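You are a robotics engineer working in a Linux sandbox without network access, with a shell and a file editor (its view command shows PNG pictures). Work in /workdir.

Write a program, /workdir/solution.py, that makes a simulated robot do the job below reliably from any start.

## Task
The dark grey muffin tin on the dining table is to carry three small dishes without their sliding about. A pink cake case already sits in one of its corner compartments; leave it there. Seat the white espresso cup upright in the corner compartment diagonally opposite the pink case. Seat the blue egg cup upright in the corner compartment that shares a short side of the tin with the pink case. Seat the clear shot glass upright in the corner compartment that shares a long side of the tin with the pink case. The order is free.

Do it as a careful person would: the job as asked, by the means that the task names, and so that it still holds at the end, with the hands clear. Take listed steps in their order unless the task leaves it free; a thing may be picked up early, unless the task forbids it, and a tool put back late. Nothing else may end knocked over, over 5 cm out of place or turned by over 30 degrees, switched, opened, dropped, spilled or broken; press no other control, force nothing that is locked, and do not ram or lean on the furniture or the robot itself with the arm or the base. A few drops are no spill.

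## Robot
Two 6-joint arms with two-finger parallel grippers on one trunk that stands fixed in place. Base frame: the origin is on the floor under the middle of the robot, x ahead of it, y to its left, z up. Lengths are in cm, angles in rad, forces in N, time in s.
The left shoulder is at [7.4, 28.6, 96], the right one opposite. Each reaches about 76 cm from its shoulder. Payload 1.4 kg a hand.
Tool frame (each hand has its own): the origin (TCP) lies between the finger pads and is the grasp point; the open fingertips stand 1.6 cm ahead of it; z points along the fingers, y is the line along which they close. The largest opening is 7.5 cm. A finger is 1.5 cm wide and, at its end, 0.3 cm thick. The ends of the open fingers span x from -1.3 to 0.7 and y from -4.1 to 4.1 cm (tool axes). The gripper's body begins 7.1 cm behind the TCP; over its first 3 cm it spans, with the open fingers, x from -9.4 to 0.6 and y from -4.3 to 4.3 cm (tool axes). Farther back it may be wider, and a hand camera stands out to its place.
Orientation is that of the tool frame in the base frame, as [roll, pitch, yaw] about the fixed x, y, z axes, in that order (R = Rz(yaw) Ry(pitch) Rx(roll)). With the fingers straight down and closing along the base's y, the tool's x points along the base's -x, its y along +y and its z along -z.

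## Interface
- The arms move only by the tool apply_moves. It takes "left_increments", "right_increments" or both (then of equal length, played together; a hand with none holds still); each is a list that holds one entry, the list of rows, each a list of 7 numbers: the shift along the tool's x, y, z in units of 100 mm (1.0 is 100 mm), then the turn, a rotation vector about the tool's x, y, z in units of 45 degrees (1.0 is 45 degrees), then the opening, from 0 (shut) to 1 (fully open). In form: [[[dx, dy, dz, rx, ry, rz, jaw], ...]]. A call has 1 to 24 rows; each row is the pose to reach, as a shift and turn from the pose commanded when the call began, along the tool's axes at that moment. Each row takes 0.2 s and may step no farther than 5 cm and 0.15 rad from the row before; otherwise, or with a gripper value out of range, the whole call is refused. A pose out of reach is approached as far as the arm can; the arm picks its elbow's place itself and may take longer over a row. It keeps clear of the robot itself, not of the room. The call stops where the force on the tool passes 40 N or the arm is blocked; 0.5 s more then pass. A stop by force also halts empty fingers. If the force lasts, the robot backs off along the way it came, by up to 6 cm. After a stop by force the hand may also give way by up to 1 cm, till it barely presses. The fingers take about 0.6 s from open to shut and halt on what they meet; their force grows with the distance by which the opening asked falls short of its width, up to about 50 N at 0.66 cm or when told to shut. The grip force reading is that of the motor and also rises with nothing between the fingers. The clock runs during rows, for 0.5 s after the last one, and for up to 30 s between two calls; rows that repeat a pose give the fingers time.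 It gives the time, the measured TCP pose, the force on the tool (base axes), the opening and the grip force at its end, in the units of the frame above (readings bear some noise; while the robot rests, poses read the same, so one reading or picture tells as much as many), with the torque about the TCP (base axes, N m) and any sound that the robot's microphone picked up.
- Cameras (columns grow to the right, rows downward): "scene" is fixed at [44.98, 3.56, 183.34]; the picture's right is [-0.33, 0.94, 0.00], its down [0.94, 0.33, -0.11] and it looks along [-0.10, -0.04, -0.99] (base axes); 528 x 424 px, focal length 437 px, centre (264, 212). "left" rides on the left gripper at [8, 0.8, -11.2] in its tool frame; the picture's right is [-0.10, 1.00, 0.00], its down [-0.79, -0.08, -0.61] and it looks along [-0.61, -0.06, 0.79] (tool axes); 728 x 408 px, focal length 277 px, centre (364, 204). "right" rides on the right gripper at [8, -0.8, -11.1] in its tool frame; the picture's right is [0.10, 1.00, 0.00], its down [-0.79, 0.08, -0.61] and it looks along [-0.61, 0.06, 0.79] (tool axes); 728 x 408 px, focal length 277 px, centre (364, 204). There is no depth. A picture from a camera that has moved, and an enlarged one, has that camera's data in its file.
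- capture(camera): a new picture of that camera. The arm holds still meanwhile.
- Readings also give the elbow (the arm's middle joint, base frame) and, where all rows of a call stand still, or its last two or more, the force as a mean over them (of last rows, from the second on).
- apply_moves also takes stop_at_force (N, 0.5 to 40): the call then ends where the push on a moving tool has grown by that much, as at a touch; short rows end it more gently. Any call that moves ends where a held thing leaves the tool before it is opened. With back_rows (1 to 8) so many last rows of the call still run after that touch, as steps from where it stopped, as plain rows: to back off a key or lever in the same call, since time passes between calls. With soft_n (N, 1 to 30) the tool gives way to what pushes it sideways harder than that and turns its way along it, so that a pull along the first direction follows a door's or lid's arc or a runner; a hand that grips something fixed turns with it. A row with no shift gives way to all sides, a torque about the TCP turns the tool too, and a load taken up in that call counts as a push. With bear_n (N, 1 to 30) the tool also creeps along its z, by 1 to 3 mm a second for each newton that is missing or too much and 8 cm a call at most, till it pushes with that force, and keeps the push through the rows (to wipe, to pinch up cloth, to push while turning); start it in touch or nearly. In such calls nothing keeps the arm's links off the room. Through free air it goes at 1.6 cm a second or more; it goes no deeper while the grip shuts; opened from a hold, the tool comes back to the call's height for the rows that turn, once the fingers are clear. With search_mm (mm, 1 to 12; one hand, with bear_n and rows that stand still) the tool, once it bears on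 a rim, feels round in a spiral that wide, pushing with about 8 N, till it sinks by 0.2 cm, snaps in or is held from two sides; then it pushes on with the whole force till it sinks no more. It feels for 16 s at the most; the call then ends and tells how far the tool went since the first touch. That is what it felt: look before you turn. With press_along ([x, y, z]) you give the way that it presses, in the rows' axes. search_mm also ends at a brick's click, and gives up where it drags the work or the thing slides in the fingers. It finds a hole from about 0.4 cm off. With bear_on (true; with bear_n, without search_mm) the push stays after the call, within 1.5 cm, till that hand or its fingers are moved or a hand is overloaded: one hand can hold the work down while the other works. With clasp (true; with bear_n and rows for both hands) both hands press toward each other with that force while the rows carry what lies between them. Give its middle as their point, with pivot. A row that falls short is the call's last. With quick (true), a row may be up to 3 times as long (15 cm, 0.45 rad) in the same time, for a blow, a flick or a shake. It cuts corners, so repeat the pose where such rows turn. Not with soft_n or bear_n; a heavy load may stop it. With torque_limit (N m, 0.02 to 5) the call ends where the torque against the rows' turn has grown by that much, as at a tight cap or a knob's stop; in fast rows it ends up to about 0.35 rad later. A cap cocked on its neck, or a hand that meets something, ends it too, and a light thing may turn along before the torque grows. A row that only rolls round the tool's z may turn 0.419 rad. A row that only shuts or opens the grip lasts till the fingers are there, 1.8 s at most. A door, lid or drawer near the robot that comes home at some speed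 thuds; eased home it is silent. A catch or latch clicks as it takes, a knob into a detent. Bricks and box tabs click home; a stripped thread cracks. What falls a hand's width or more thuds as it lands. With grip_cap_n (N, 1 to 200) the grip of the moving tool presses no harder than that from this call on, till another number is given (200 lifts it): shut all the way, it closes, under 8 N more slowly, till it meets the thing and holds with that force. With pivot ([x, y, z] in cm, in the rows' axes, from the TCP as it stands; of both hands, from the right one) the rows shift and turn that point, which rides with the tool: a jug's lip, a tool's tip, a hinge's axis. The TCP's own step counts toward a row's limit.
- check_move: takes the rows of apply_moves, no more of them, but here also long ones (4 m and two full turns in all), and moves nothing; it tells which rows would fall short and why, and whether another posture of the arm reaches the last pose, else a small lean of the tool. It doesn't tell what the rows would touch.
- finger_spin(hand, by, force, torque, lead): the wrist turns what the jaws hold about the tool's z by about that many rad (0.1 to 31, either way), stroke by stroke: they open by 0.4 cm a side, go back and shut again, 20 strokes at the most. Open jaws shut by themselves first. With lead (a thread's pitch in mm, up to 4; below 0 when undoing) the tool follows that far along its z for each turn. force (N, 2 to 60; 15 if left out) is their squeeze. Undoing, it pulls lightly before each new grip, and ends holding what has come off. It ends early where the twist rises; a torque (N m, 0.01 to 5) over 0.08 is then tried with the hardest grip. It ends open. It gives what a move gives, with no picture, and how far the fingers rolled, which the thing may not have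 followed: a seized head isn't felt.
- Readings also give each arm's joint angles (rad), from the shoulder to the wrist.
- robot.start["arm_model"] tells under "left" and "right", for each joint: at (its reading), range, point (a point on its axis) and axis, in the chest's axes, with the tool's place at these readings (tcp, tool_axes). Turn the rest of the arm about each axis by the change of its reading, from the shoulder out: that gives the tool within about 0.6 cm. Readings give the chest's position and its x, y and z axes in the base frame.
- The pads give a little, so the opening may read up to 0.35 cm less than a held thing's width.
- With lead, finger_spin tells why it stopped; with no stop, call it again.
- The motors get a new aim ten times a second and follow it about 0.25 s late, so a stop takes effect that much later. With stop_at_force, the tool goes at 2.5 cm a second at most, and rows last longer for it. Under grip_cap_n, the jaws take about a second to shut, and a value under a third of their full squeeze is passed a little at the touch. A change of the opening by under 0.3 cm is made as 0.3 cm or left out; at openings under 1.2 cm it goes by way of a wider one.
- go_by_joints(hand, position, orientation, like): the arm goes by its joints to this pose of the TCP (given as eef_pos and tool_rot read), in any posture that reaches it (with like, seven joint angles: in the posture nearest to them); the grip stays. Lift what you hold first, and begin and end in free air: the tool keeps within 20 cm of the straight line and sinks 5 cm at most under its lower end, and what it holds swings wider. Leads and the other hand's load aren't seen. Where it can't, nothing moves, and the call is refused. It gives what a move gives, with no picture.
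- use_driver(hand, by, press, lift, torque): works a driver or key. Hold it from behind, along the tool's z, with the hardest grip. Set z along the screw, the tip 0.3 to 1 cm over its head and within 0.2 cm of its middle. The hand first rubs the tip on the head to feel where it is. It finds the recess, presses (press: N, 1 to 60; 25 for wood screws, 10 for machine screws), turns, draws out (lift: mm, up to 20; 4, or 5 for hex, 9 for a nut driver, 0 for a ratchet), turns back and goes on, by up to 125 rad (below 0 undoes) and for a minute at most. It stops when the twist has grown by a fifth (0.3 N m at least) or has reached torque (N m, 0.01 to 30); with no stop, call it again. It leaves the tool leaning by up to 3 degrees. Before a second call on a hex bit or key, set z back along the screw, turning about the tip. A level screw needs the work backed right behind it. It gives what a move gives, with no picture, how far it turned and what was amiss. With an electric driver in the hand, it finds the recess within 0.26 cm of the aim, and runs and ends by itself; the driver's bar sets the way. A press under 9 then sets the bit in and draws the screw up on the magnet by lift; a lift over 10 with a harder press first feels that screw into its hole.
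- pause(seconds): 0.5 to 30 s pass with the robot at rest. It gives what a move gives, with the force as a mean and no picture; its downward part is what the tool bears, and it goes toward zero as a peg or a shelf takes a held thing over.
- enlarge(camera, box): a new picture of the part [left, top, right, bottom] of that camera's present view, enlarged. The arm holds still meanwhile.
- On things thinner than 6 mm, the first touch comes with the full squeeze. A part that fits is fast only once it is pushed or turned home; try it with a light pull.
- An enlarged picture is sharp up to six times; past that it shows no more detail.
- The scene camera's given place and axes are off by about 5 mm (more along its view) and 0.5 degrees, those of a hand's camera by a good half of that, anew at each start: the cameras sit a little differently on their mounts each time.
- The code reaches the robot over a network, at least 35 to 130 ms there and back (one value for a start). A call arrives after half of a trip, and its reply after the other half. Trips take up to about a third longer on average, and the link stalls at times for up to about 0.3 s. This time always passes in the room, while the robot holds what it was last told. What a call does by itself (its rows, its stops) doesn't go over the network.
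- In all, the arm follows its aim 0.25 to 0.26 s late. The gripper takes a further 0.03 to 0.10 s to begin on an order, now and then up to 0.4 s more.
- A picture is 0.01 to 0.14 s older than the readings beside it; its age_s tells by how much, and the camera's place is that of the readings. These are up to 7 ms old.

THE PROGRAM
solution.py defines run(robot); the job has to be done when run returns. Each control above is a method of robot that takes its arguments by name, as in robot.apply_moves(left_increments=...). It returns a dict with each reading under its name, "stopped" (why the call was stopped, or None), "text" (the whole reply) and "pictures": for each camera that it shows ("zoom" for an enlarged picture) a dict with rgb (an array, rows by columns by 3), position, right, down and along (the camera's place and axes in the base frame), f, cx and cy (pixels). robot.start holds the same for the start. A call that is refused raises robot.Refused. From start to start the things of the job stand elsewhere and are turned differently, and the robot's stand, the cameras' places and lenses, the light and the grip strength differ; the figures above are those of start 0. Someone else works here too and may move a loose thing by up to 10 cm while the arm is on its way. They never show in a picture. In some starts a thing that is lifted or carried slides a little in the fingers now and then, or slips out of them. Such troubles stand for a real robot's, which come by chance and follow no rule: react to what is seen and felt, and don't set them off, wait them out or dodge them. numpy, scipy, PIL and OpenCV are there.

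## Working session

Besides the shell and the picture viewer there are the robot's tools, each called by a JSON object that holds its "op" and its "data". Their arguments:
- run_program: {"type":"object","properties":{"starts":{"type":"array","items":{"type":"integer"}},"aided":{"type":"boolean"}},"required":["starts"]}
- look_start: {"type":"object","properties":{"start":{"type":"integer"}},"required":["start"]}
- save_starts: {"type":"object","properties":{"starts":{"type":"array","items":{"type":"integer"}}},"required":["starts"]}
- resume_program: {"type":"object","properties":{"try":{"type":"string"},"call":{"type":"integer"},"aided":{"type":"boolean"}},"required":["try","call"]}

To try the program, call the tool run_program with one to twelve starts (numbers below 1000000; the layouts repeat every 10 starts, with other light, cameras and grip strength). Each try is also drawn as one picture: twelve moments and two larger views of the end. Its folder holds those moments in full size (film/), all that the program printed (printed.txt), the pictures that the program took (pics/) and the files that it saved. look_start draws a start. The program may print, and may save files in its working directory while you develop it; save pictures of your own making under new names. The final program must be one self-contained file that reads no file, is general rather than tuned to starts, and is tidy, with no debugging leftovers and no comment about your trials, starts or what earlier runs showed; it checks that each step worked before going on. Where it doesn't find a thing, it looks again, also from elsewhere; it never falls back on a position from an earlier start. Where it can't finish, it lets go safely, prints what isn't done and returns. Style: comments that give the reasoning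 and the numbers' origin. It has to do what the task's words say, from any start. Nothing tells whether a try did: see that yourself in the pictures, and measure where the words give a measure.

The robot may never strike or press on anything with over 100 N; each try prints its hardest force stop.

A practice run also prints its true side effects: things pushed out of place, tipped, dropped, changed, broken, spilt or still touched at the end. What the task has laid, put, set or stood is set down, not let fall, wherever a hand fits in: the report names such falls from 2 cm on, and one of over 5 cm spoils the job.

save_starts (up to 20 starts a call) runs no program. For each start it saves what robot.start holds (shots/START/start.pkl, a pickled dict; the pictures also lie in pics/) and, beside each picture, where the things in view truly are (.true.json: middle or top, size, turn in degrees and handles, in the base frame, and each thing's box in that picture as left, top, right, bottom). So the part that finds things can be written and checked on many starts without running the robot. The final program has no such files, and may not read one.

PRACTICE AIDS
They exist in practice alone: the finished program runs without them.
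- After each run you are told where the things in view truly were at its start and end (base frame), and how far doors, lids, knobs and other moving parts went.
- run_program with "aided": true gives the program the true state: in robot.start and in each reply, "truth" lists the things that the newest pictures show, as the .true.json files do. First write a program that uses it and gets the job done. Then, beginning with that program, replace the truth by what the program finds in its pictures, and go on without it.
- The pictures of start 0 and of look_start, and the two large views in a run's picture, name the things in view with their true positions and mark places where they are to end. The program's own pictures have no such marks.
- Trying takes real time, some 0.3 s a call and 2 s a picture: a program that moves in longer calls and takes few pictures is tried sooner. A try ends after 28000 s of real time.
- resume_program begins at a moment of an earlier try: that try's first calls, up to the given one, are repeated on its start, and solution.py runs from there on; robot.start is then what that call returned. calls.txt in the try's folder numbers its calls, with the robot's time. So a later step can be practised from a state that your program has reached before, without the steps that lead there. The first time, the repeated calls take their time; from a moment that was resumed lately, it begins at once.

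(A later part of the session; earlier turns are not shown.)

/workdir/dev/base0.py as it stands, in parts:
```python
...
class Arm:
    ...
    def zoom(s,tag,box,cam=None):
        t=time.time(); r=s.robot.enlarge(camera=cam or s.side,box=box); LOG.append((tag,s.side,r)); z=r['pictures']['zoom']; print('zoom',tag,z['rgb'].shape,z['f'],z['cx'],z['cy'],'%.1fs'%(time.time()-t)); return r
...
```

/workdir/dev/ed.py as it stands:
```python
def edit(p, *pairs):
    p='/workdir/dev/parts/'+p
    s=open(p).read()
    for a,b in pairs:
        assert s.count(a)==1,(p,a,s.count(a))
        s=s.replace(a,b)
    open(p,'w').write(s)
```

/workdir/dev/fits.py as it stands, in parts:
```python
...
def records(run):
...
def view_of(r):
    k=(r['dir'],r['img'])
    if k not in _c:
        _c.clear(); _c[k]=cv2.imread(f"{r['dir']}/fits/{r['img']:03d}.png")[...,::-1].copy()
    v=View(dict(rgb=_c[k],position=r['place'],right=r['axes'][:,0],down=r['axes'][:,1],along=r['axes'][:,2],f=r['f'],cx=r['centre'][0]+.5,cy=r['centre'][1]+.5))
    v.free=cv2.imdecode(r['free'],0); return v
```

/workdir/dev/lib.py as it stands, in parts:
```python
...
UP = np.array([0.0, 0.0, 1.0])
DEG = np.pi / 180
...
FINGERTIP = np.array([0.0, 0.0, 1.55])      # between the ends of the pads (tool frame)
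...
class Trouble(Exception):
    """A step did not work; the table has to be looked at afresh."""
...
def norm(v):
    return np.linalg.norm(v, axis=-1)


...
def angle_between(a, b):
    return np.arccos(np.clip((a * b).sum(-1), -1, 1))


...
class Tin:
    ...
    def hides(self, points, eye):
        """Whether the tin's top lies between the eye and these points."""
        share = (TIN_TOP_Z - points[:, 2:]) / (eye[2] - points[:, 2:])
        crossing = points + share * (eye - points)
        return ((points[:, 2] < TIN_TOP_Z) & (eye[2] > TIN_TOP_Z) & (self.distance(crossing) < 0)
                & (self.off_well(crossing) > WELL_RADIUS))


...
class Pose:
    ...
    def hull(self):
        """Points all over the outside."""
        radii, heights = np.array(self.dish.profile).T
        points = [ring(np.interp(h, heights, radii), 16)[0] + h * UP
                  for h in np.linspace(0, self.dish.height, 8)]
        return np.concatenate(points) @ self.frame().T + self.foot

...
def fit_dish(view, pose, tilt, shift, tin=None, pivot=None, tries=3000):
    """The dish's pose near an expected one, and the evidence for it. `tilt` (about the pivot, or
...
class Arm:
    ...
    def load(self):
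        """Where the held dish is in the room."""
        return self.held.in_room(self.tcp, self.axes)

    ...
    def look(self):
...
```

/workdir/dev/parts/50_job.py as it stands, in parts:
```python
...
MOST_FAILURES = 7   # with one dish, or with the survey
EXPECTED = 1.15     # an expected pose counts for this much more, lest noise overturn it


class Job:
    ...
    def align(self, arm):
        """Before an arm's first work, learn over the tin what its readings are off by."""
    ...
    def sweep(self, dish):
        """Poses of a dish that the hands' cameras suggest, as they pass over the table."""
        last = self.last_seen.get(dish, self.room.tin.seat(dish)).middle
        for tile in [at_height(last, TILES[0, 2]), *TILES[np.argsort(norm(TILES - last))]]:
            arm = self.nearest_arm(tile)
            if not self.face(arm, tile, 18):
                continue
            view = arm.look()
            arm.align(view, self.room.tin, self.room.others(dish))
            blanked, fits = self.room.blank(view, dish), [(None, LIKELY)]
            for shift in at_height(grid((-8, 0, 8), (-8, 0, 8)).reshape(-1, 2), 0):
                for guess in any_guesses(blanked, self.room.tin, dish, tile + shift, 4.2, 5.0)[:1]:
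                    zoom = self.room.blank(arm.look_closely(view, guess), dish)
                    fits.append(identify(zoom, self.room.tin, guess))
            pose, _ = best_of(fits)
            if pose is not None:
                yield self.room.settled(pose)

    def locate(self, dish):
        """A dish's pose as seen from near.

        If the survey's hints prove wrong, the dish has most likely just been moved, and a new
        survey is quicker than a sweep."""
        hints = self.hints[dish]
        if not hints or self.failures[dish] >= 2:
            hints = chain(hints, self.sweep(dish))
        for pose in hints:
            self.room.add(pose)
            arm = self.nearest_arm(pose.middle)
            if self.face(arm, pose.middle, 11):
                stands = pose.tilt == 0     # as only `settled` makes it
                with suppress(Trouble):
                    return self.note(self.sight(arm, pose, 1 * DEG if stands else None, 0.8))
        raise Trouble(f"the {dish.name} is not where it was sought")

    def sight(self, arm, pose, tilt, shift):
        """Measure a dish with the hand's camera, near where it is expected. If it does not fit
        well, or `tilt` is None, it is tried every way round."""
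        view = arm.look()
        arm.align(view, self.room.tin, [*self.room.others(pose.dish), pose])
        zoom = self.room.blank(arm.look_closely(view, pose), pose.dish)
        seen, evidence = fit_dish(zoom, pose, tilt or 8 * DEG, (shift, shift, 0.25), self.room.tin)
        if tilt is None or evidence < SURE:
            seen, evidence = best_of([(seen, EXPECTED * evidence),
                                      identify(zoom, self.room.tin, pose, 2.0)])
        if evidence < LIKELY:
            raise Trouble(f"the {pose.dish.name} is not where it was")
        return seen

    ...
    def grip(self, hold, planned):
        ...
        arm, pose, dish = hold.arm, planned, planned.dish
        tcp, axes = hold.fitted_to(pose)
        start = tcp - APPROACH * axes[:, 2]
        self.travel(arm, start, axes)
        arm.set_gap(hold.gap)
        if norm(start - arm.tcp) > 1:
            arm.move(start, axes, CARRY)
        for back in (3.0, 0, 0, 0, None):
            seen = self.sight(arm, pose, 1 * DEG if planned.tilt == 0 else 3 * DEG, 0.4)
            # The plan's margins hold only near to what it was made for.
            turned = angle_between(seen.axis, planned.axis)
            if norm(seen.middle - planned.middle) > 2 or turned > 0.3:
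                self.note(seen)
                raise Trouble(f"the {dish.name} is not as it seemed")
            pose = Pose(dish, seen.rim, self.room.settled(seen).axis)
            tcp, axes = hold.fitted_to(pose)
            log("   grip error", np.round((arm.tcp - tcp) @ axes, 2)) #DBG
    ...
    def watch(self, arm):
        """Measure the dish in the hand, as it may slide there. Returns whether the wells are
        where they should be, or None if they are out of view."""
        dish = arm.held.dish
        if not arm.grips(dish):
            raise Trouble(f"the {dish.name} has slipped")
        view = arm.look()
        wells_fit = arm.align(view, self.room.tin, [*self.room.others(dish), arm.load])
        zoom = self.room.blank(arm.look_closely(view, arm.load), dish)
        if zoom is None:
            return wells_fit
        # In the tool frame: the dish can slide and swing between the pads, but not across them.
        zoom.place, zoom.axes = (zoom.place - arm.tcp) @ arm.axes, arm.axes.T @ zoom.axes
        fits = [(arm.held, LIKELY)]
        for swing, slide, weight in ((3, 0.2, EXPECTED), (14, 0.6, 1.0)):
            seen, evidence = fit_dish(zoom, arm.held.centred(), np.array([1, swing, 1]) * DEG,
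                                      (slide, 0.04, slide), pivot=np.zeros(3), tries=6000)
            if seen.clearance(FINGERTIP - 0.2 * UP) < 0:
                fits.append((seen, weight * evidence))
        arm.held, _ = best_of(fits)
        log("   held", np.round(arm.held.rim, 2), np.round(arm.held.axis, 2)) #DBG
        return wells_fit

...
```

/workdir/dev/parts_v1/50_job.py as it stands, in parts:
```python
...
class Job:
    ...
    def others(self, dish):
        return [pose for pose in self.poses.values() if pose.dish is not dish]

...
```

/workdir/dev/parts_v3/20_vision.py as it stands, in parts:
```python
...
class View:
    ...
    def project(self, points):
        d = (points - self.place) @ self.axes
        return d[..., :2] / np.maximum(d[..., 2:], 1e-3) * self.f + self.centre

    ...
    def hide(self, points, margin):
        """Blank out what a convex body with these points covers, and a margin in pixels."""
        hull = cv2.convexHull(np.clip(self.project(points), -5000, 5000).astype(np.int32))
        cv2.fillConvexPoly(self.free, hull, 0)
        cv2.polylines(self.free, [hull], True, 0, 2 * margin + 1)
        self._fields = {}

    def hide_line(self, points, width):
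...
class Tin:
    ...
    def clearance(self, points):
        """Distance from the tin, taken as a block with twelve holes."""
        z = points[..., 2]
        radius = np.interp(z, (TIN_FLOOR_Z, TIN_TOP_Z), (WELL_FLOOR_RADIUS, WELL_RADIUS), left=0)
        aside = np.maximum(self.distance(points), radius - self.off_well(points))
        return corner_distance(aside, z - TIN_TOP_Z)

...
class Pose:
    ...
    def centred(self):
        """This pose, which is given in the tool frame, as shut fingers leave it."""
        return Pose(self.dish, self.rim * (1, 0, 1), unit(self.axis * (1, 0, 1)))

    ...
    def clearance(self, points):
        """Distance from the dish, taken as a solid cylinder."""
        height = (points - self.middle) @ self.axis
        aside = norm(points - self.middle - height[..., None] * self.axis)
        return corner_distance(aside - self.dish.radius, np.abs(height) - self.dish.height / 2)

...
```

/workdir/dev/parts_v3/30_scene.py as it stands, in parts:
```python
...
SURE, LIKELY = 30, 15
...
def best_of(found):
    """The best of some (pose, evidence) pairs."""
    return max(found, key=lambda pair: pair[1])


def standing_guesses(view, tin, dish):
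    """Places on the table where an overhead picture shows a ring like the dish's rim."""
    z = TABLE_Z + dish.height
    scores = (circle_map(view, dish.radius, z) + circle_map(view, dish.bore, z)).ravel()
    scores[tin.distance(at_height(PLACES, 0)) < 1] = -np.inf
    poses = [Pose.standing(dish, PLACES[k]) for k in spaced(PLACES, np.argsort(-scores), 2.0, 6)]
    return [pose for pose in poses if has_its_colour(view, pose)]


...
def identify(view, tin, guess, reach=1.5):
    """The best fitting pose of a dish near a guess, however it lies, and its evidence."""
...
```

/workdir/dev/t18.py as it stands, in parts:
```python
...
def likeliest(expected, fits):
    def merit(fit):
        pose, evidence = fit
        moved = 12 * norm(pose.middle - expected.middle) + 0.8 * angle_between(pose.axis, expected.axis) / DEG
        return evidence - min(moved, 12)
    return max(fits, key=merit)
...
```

```bash
cd /workdir/dev && cat > t19.py <<'EOF'
from fits import *
seen=set()
for r in records('02[012]_start*'):
    if r['kind']!='hand' or 'grip' not in r['callers'] or 'identify' in r['callers'] or r['evidence']>=30: continue
    v=view_of(r); p=r['pose']; tin=r['tin']
    o=[]
    for hide in (0,1):
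        if hide:
            h=p.hull(); h=h[tin.hides(h,v.place)]
            if len(h)<3: continue
            v.hide(h,0)
        for t,s in ((0.5*DEG,0.1),(r['tilt'],r['shift'])):
            f,e=fit_dish(v,p,t,s,tin)
            o.append(f"E{e:.0f} d{norm(f.middle-p.middle):.2f} a{angle_between(f.axis,p.axis)/DEG:.0f}")
        o.append('|')
    print(r['dir'][-11:],r['call'],p.dish.name[:4],round(p.tilt/DEG),r['label'],round(r['evidence']),*o)
EOF
python3 t19.py
```

```text
/020_start0 59 shot 0 false -14 E-15 d0.08 a0 E-14 d0.36 a0 |
/020_start2 16 espr 0 false -15 E-14 d0.15 a0 E-14 d1.39 a2 |
/020_start2 31 espr 0 true 12 E21 d0.04 a0 E18 d0.65 a1 |
021_start53 15 egg  0 false 0 E0 d0.14 a0 E0 d1.07 a1 |
021_start57 15 egg  0 false 0 E0 d0.25 a0 E0 d0.88 a1 |
022_start53 157 shot 85 true 26 E14 d0.02 a0 E26 d0.62 a0 | E14 d0.02 a0 E24 d0.47 a3 |
022_start53 160 shot 85 near 23 E17 d0.15 a0 E23 d0.32 a3 | E15 d0.11 a0 E18 d0.18 a2 |
022_start53 235 shot 85 near 13 E22 d0.11 a0 E13 d1.44 a4 | E22 d0.11 a0 E24 d0.43 a3 |
022_start53 256 shot 85 true 21 E15 d0.03 a0 E21 d0.43 a3 | E16 d0.03 a0 E21 d0.47 a3 |
022_start53 259 shot 85 near 20 E21 d0.14 a0 E20 d1.02 a2 | E15 d0.11 a0 E22 d0.24 a1 |
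022_start53 324 shot 85 true 26 E14 d0.05 a0 E26 d0.56 a4 | E14 d0.05 a0 E23 d0.57 a4 |
022_start53 327 shot 85 true 23 E21 d0.05 a0 E23 d0.15 a3 | E16 d0.13 a0 E17 d0.27 a2 |
022_start56 15 egg  0 false 0 E0 d0.25 a0 E0 d1.00 a1 |
022_start57 15 egg  0 false 0 E0 d0.25 a0 E0 d0.53 a0 |
022_start57 96 shot 85 true 28 E27 d0.19 a0 E28 d0.19 a0 |
022_start57 99 shot 85 true 20 E21 d0.09 a0 E20 d0.09 a1 |
022_start57 140 shot 85 true 28 E27 d0.23 a0 E28 d0.27 a0 |
022_start57 145 shot 85 true 29 E27 d0.12 a1 E29 d0.08 a2 |
022_start57 218 espr 85 true 22 E22 d0.17 a0 E22 d0.26 a1 |
022_start57 221 espr 85 true 22 E22 d0.07 a1 E22 d0.07 a1 | E22 d0.07 a1 E22 d0.07 a1 |
022_start58 16 egg  0 false 0 E0 d0.06 a0 E0 d0.35 a0 |
022_start58 90 shot 85 true 25 E24 d0.15 a1 E25 d0.15 a1 |
022_start58 93 shot 85 true 27 E26 d0.05 a0 E27 d0.05 a0 |
022_start58 96 shot 85 true 23 E22 d0.05 a0 E23 d0.04 a1 |
```

```bash
cd /workdir/dev && cat > /tmp/e2.py <<'EOF'
import sys; sys.path.insert(0,'/workdir/dev')
from ed import edit
edit('30_scene.py',
('''def standing_guesses(''','''def likeliest(found, expected, trust):
    """The best of some (pose, evidence) pairs, given that noise alone gains some evidence for a
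    pose away from the expected one. It has to gain `trust` for 1 cm or 15 degrees and beyond."""
    def merit(pair):
        pose, evidence = pair
        turned = angle_between(pose.axis, expected.axis) / (15 * DEG)
        return evidence - trust * min(norm(pose.middle - expected.middle) + turned, 1)

    return max(found, key=merit)


def standing_guesses('''))
edit('50_job.py',
("""EXPECTED = 1.15     # an expected pose counts for this much more, lest noise overturn it
""","""# Evidence that it takes to overturn a pose that was guessed, and one that was measured from near.
GUESSED, MEASURED = 4, 12
"""),
("self.sight(arm, pose, 1 * DEG if stands else None, 0.8))","self.sight(arm, pose, 1 * DEG if stands else None, 0.8))"),
('''    def sight(self, arm, pose, tilt, shift):''','''    def sight(self, arm, pose, tilt, shift, trust=GUESSED):'''),
('''        view = arm.look()
        arm.align(view, self.room.tin, [*self.room.others(pose.dish), pose])
''','''        view, tin = arm.look(), self.room.tin
        arm.align(view, tin, [*self.room.others(pose.dish), pose])
'''),
('''        seen, evidence = fit_dish(zoom, pose, tilt or 8 * DEG, (shift, shift, 0.25), self.room.tin)
        if tilt is None or evidence < SURE:
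            seen, evidence = best_of([(seen, EXPECTED * evidence),
                                      identify(zoom, self.room.tin, pose, 2.0)])
''','''        seen, evidence = fit_dish(zoom, pose, tilt or 8 * DEG, (shift, shift, 0.25), tin)
        if tilt is None or evidence < SURE:
            fits = [(seen, evidence), fit_dish(zoom, pose, 0.5 * DEG, 0.1, tin),
                    identify(zoom, tin, pose, 2.0)]
            seen, evidence = likeliest([fit for fit in fits if fit[1] > LIKELY] or fits, pose, trust)
'''),
("seen = self.sight(arm, pose, 1 * DEG if planned.tilt == 0 else 3 * DEG, 0.4)","seen = self.sight(arm, pose, 1 * DEG if planned.tilt == 0 else 3 * DEG, 0.4, MEASURED)"),
('''        if zoom is None:
            return wells_fit
''','''        if zoom is None:
            return wells_fit
        hull = arm.load.hull()
        zoom.hide(hull[self.room.tin.hides(hull, zoom.place)], 0)
'''),
('''        for swing, slide, weight in ((3, 0.2, EXPECTED), (14, 0.6, 1.0)):
            seen, evidence = fit_dish(zoom, arm.held.centred(), np.array([1, swing, 1]) * DEG,
                                      (slide, 0.04, slide), pivot=np.zeros(3), tries=6000)
            if seen.clearance(FINGERTIP - 0.2 * UP) < 0:
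                fits.append((seen, weight * evidence))
        arm.held, _ = best_of(fits)
''','''        for swing, slide, tries in ((0.3, 0.02, 600), (3, 0.2, 6000), (14, 0.6, 6000)):
            seen, evidence = fit_dish(zoom, arm.held.centred(), np.array([1, swing, 1]) * DEG,
                                      (slide, 0.04, slide), pivot=np.zeros(3), tries=tries)
            if seen.clearance(FINGERTIP - 0.2 * UP) < 0:
                fits.append((seen, evidence))
        arm.held, _ = likeliest(fits, arm.held, MEASURED)
'''))
edit('20_vision.py',
('''        hull = cv2.convexHull(np.clip(self.project(points), -5000, 5000).astype(np.int32))
        cv2.fillConvexPoly(self.free, hull, 0)
        cv2.polylines(self.free, [hull], True, 0, 2 * margin + 1)
        self._fields = {}
''','''        if len(points):
            hull = cv2.convexHull(np.clip(self.project(points), -5000, 5000).astype(np.int32))
            cv2.fillConvexPoly(self.free, hull, 0)
            cv2.polylines(self.free, [hull], True, 0, 2 * margin + 1)
            self._fields = {}
'''))
EOF
python3 /tmp/e2.py && ./build.sh scen "['table']"; awk 'length>100 && !/#DBG/' parts/[1-8]*.py
```

```text
1870 solution.py
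            seen, evidence = likeliest([fit for fit in fits if fit[1] > LIKELY] or fits, pose, trust)
```

```bash
cd /workdir/dev && cat > /tmp/e3.py <<'EOF'
import sys; sys.path.insert(0,'/workdir/dev')
from ed import edit
edit('30_scene.py',
('''    """The best of some (pose, evidence) pairs, given that noise alone gains some evidence for a
    pose away from the expected one. It has to gain `trust` for 1 cm or 15 degrees and beyond."""''',
'''    """The likeliest pose among some (pose, evidence) pairs. Noise alone lends some evidence to
    a wrong pose, so one that is 1 cm or 15 degrees from the expected has to lead by `trust`."""'''),
("    return max(found, key=merit)\n","    return max(found, key=merit)[0]\n"))
edit('50_job.py',
('''        seen, evidence = fit_dish(zoom, pose, tilt or 8 * DEG, (shift, shift, 0.25), tin)
        if tilt is None or evidence < SURE:
            fits = [(seen, evidence), fit_dish(zoom, pose, 0.5 * DEG, 0.1, tin),
                    identify(zoom, tin, pose, 2.0)]
            seen, evidence = likeliest([fit for fit in fits if fit[1] > LIKELY] or fits, pose, trust)
        if evidence < LIKELY:
            raise Trouble(f"the {pose.dish.name} is not where it was")
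        return seen
''','''        fits = [fit_dish(zoom, pose, tilt or 8 * DEG, (shift, shift, 0.25), tin)]
        if tilt is None or best_of(fits)[1] < SURE:
            fits += [fit_dish(zoom, pose, 0.5 * DEG, 0.1, tin), identify(zoom, tin, pose, 2.0)]
        if best_of(fits)[1] <= LIKELY:
            raise Trouble(f"the {pose.dish.name} is not where it was")
        return likeliest([fit for fit in fits if fit[1] > LIKELY], pose, trust)
'''),
("        fits = [(arm.held, LIKELY)]\n","        fits = [(arm.held, LIKELY / 2)]     # if the picture tells nothing, it has not slid\n"),
("arm.held, _ = likeliest(","arm.held = likeliest("))
EOF
python3 /tmp/e3.py && ./build.sh scen "['table']"; awk 'length>100 && !/#DBG/' parts/[1-8]*.py
```

```text
1868 solution.py
```

{"op": "run_program", "data": {"starts": [51,53,54,56,57,58], "aided": true}}

```text
start 51: the program ran to its end; ended at 817 s after 472 calls; force stops 0; side effects: none; picture: runs/023_start51/film.png
truly, at the start (base frame, cm): espresso cup middle [46.0, -29.0, 78.8], turned -90.0 degrees; muffin tin top [52.3, -17.0, 76.5], turned -90.0 degrees; egg cup middle [44.1, 19.1, 78.4], turned 95.0 degrees; muffin tin top [52.3, 7.0, 76.5], turned -90.0 degrees; shot glass middle [38.1, -30.1, 78.8], turned -90.0 degrees; muffin tin top [35.7, -17.0, 76.4], turned -90.0 degrees; cake case middle [35.7, 7.0, 78.1], turned -90.0 degrees; muffin tin middle [44.0, -5.0, 77.7], turned -90.0 degrees
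truly, at the end (base frame, cm): espresso cup middle [52.3, -17.0, 79.9], turned -105.0 degrees; muffin tin top [52.3, -17.0, 76.5], turned -90.0 degrees; egg cup middle [52.3, 7.2, 78.9], turned -155.0 degrees; muffin tin top [52.3, 7.0, 76.5], turned -90.0 degrees; shot glass middle [35.7, -17.3, 79.2], turned -163.0 degrees; muffin tin top [35.6, -17.0, 76.4], turned -90.0 degrees
Starting afresh, as SCEN let go.
Starting afresh, as stopped in row 6 (left hand): the held thing left the tool; the commanded pose is now the measured one.
Starting afresh, as SCEN let go.
Starting afresh, as stopped in row 7 (right hand): the held thing left the tool; the commanded pose is now the measured one.
Starting afresh, as SCEN let go.
Starting afresh, as stopped in row 8 (right hand): the held thing left the tool; the commanded pose is now the measured one.

start 53: the program ran to its end; ended at 724 s after 417 calls; force stops 0; side effects: none; picture: runs/023_start53/film.png
truly, at the start (base frame, cm): espresso cup middle [50.4, -28.3, 78.8], turned 94.0 degrees; muffin tin top [57.3, -17.0, 76.5], turned -90.0 degrees; egg cup middle [43.2, 24.0, 78.4], turned -103.0 degrees; muffin tin top [57.3, 7.0, 76.5], turned -90.0 degrees; shot glass middle [36.9, -27.9, 78.8], turned -173.0 degrees; muffin tin top [40.7, -17.0, 76.4], turned -90.0 degrees; cake case middle [40.7, 7.0, 78.1], turned -90.0 degrees; muffin tin middle [49.0, -5.0, 77.7], turned -90.0 degrees
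truly, at the end (base frame, cm): espresso cup middle [57.3, -17.0, 79.9], turned -178.0 degrees; muffin tin top [57.3, -17.0, 76.5], turned -90.0 degrees; egg cup middle [57.4, 7.0, 78.9], turned 83.0 degrees; muffin tin top [57.3, 7.0, 76.5], turned -90.0 degrees; shot glass middle [40.4, -16.8, 79.2], turned -97.0 degrees; muffin tin top [40.6, -16.9, 76.4], turned -90.0 degrees
Starting afresh, as SCEN let go.
Starting afresh, as stopped in row 6 (left hand): the held thing left the tool; the commanded pose is now the measured one.
Starting afresh, as SCEN let go.
Starting afresh, as the shot glass is not as it seemed.
Starting afresh, as SCEN let go.
Starting afresh, as the shot glass is not as it seemed.
Starting afresh, as the shot glass is not as it seemed.

start 54: the program ran to its end; ended at 516 s after 298 calls; force stops 0; side effects: none; picture: runs/023_start54/film.png
truly, at the start (base frame, cm): espresso cup middle [46.0, -28.2, 78.8], turned 49.0 degrees; muffin tin top [52.3, -17.0, 76.5], turned -90.0 degrees; egg cup middle [48.7, 32.4, 78.4], turned 135.0 degrees; muffin tin top [52.3, 7.0, 76.5], turned -90.0 degrees; shot glass middle [32.9, -30.1, 78.8], turned -16.0 degrees; muffin tin top [35.7, -17.0, 76.4], turned -90.0 degrees; cake case middle [35.7, 7.0, 78.1], turned -90.0 degrees; muffin tin middle [44.0, -5.0, 77.7], turned -90.0 degrees
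truly, at the end (base frame, cm): espresso cup middle [52.4, -16.9, 79.9], turned 79.0 degrees; muffin tin top [52.5, -16.9, 76.5], turned -90.0 degrees; egg cup middle [52.3, 7.1, 78.9], turned 21.0 degrees; muffin tin top [52.3, 7.1, 76.5], turned -90.0 degrees; shot glass middle [36.1, -17.0, 79.2], turned -123.0 degrees; muffin tin top [35.8, -17.0, 76.4], turned -90.0 degrees
Starting afresh, as SCEN let go.
Starting afresh, as SCEN let go.
Starting afresh, as the shot glass is not where it was.
Starting afresh, as the espresso cup is not where it was.
Starting afresh, as SCEN let go.
Starting afresh, as the espresso cup is not where it was.

start 56: the program ran to its end; ended at 1025 s after 911 calls; force stops 0; side effects: shot glass tipped; shot glass was dropped, not set down; picture: runs/023_start56/film.png
truly, at the start (base frame, cm): espresso cup middle [49.7, -27.9, 78.8], turned -25.0 degrees; muffin tin top [57.3, -17.0, 76.5], turned -90.0 degrees; egg cup middle [49.8, 18.5, 78.4], turned -174.0 degrees; muffin tin top [57.3, 7.0, 76.5], turned -90.0 degrees; shot glass middle [39.4, -33.0, 78.8], turned 104.0 degrees; muffin tin top [40.7, -17.0, 76.4], turned -90.0 degrees; cake case middle [40.7, 7.0, 78.1], turned -90.0 degrees; muffin tin middle [49.0, -5.0, 77.7], turned -90.0 degrees
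truly, at the end (base frame, cm): espresso cup middle [57.3, -16.9, 79.9], turned -62.0 degrees; muffin tin top [57.3, -16.9, 76.5], turned -90.0 degrees; egg cup middle [57.4, 6.9, 78.9], turned 161.0 degrees; muffin tin top [57.3, 7.1, 76.5], turned -90.0 degrees; shot glass middle [5.9, -16.9, 6.6], turned 36.0 degrees; muffin tin top [40.7, -17.0, 76.4], turned -90.0 degrees
Starting afresh, as SCEN let go.
Starting afresh, as the shot glass is not where it was.
Starting afresh, as stopped in row 7 (right hand): the held thing left the tool; the commanded pose is now the measured one.
Starting afresh, as SCEN let go.
Starting afresh, as stopped in row 6 (right hand): the held thing left the tool; the commanded pose is now the measured one.
Starting afresh, as the shot glass is not where it was sought.
Starting afresh, as the shot glass is not where it was sought.
Starting afresh, as the shot glass is not where it was sought.
Starting afresh, as the shot glass is not where it was sought.
Starting afresh, as the shot glass is not where it was sought.
Not done: the shot glass was not seen upright in its compartment.

start 57: the program ran to its end; ended at 575 s after 321 calls; force stops 0; side effects: none; picture: runs/023_start57/film.png
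truly, at the start (base frame, cm): espresso cup middle [52.1, -28.9, 78.8], turned 97.0 degrees; muffin tin top [62.3, -17.0, 76.5], turned -90.0 degrees; egg cup middle [54.4, 29.4, 78.4], turned -28.0 degrees; muffin tin top [62.3, 7.0, 76.5], turned -90.0 degrees; shot glass middle [44.5, -34.0, 78.8], turned 80.0 degrees; muffin tin top [45.7, -17.0, 76.4], turned -90.0 degrees; cake case middle [45.7, 7.0, 78.1], turned -90.0 degrees; muffin tin middle [54.0, -5.0, 77.7], turned -90.0 degrees
truly, at the end (base frame, cm): espresso cup middle [62.4, -16.9, 79.9], turned 120.0 degrees; muffin tin top [62.4, -16.9, 76.5], turned -90.0 degrees; egg cup middle [62.3, 6.9, 78.9], turned -20.0 degrees; muffin tin top [62.3, 7.1, 76.5], turned -90.0 degrees; shot glass middle [46.0, -17.2, 79.2], turned -103.0 degrees; muffin tin top [45.7, -17.0, 76.4], turned -90.0 degrees
Starting afresh, as SCEN let go.
Starting afresh, as the egg cup is not where it was.
Starting afresh, as SCEN let go.
Starting afresh, as the shot glass is not where it was.
Starting afresh, as SCEN let go.

start 58: the program ran to its end; ended at 543 s after 309 calls; force stops 0; side effects: none; picture: runs/023_start58/film.png
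truly, at the start (base frame, cm): espresso cup middle [51.0, -29.0, 78.8], turned -90.0 degrees; muffin tin top [57.3, -17.0, 76.5], turned -90.0 degrees; egg cup middle [42.0, 32.2, 78.4], turned -100.0 degrees; muffin tin top [57.3, 7.0, 76.5], turned -90.0 degrees; shot glass middle [38.5, -35.2, 78.8], turned 155.0 degrees; muffin tin top [40.7, -17.0, 76.4], turned -90.0 degrees; cake case middle [40.7, 7.0, 78.1], turned -90.0 degrees; muffin tin middle [49.0, -5.0, 77.7], turned -90.0 degrees
truly, at the end (base frame, cm): espresso cup middle [57.4, -16.9, 79.9], turned -61.0 degrees; muffin tin top [57.4, -16.9, 76.5], turned -90.0 degrees; egg cup middle [57.5, 6.9, 78.9], turned -135.0 degrees; muffin tin top [57.3, 7.1, 76.5], turned -90.0 degrees; shot glass middle [40.8, -16.8, 79.2], turned -123.0 degrees; muffin tin top [40.7, -17.0, 76.4], turned -90.0 degrees
Starting afresh, as stopped in row 7 (left hand): the held thing left the tool; the commanded pose is now the measured one.
Starting afresh, as SCEN let go.
Starting afresh, as SCEN let go.
```

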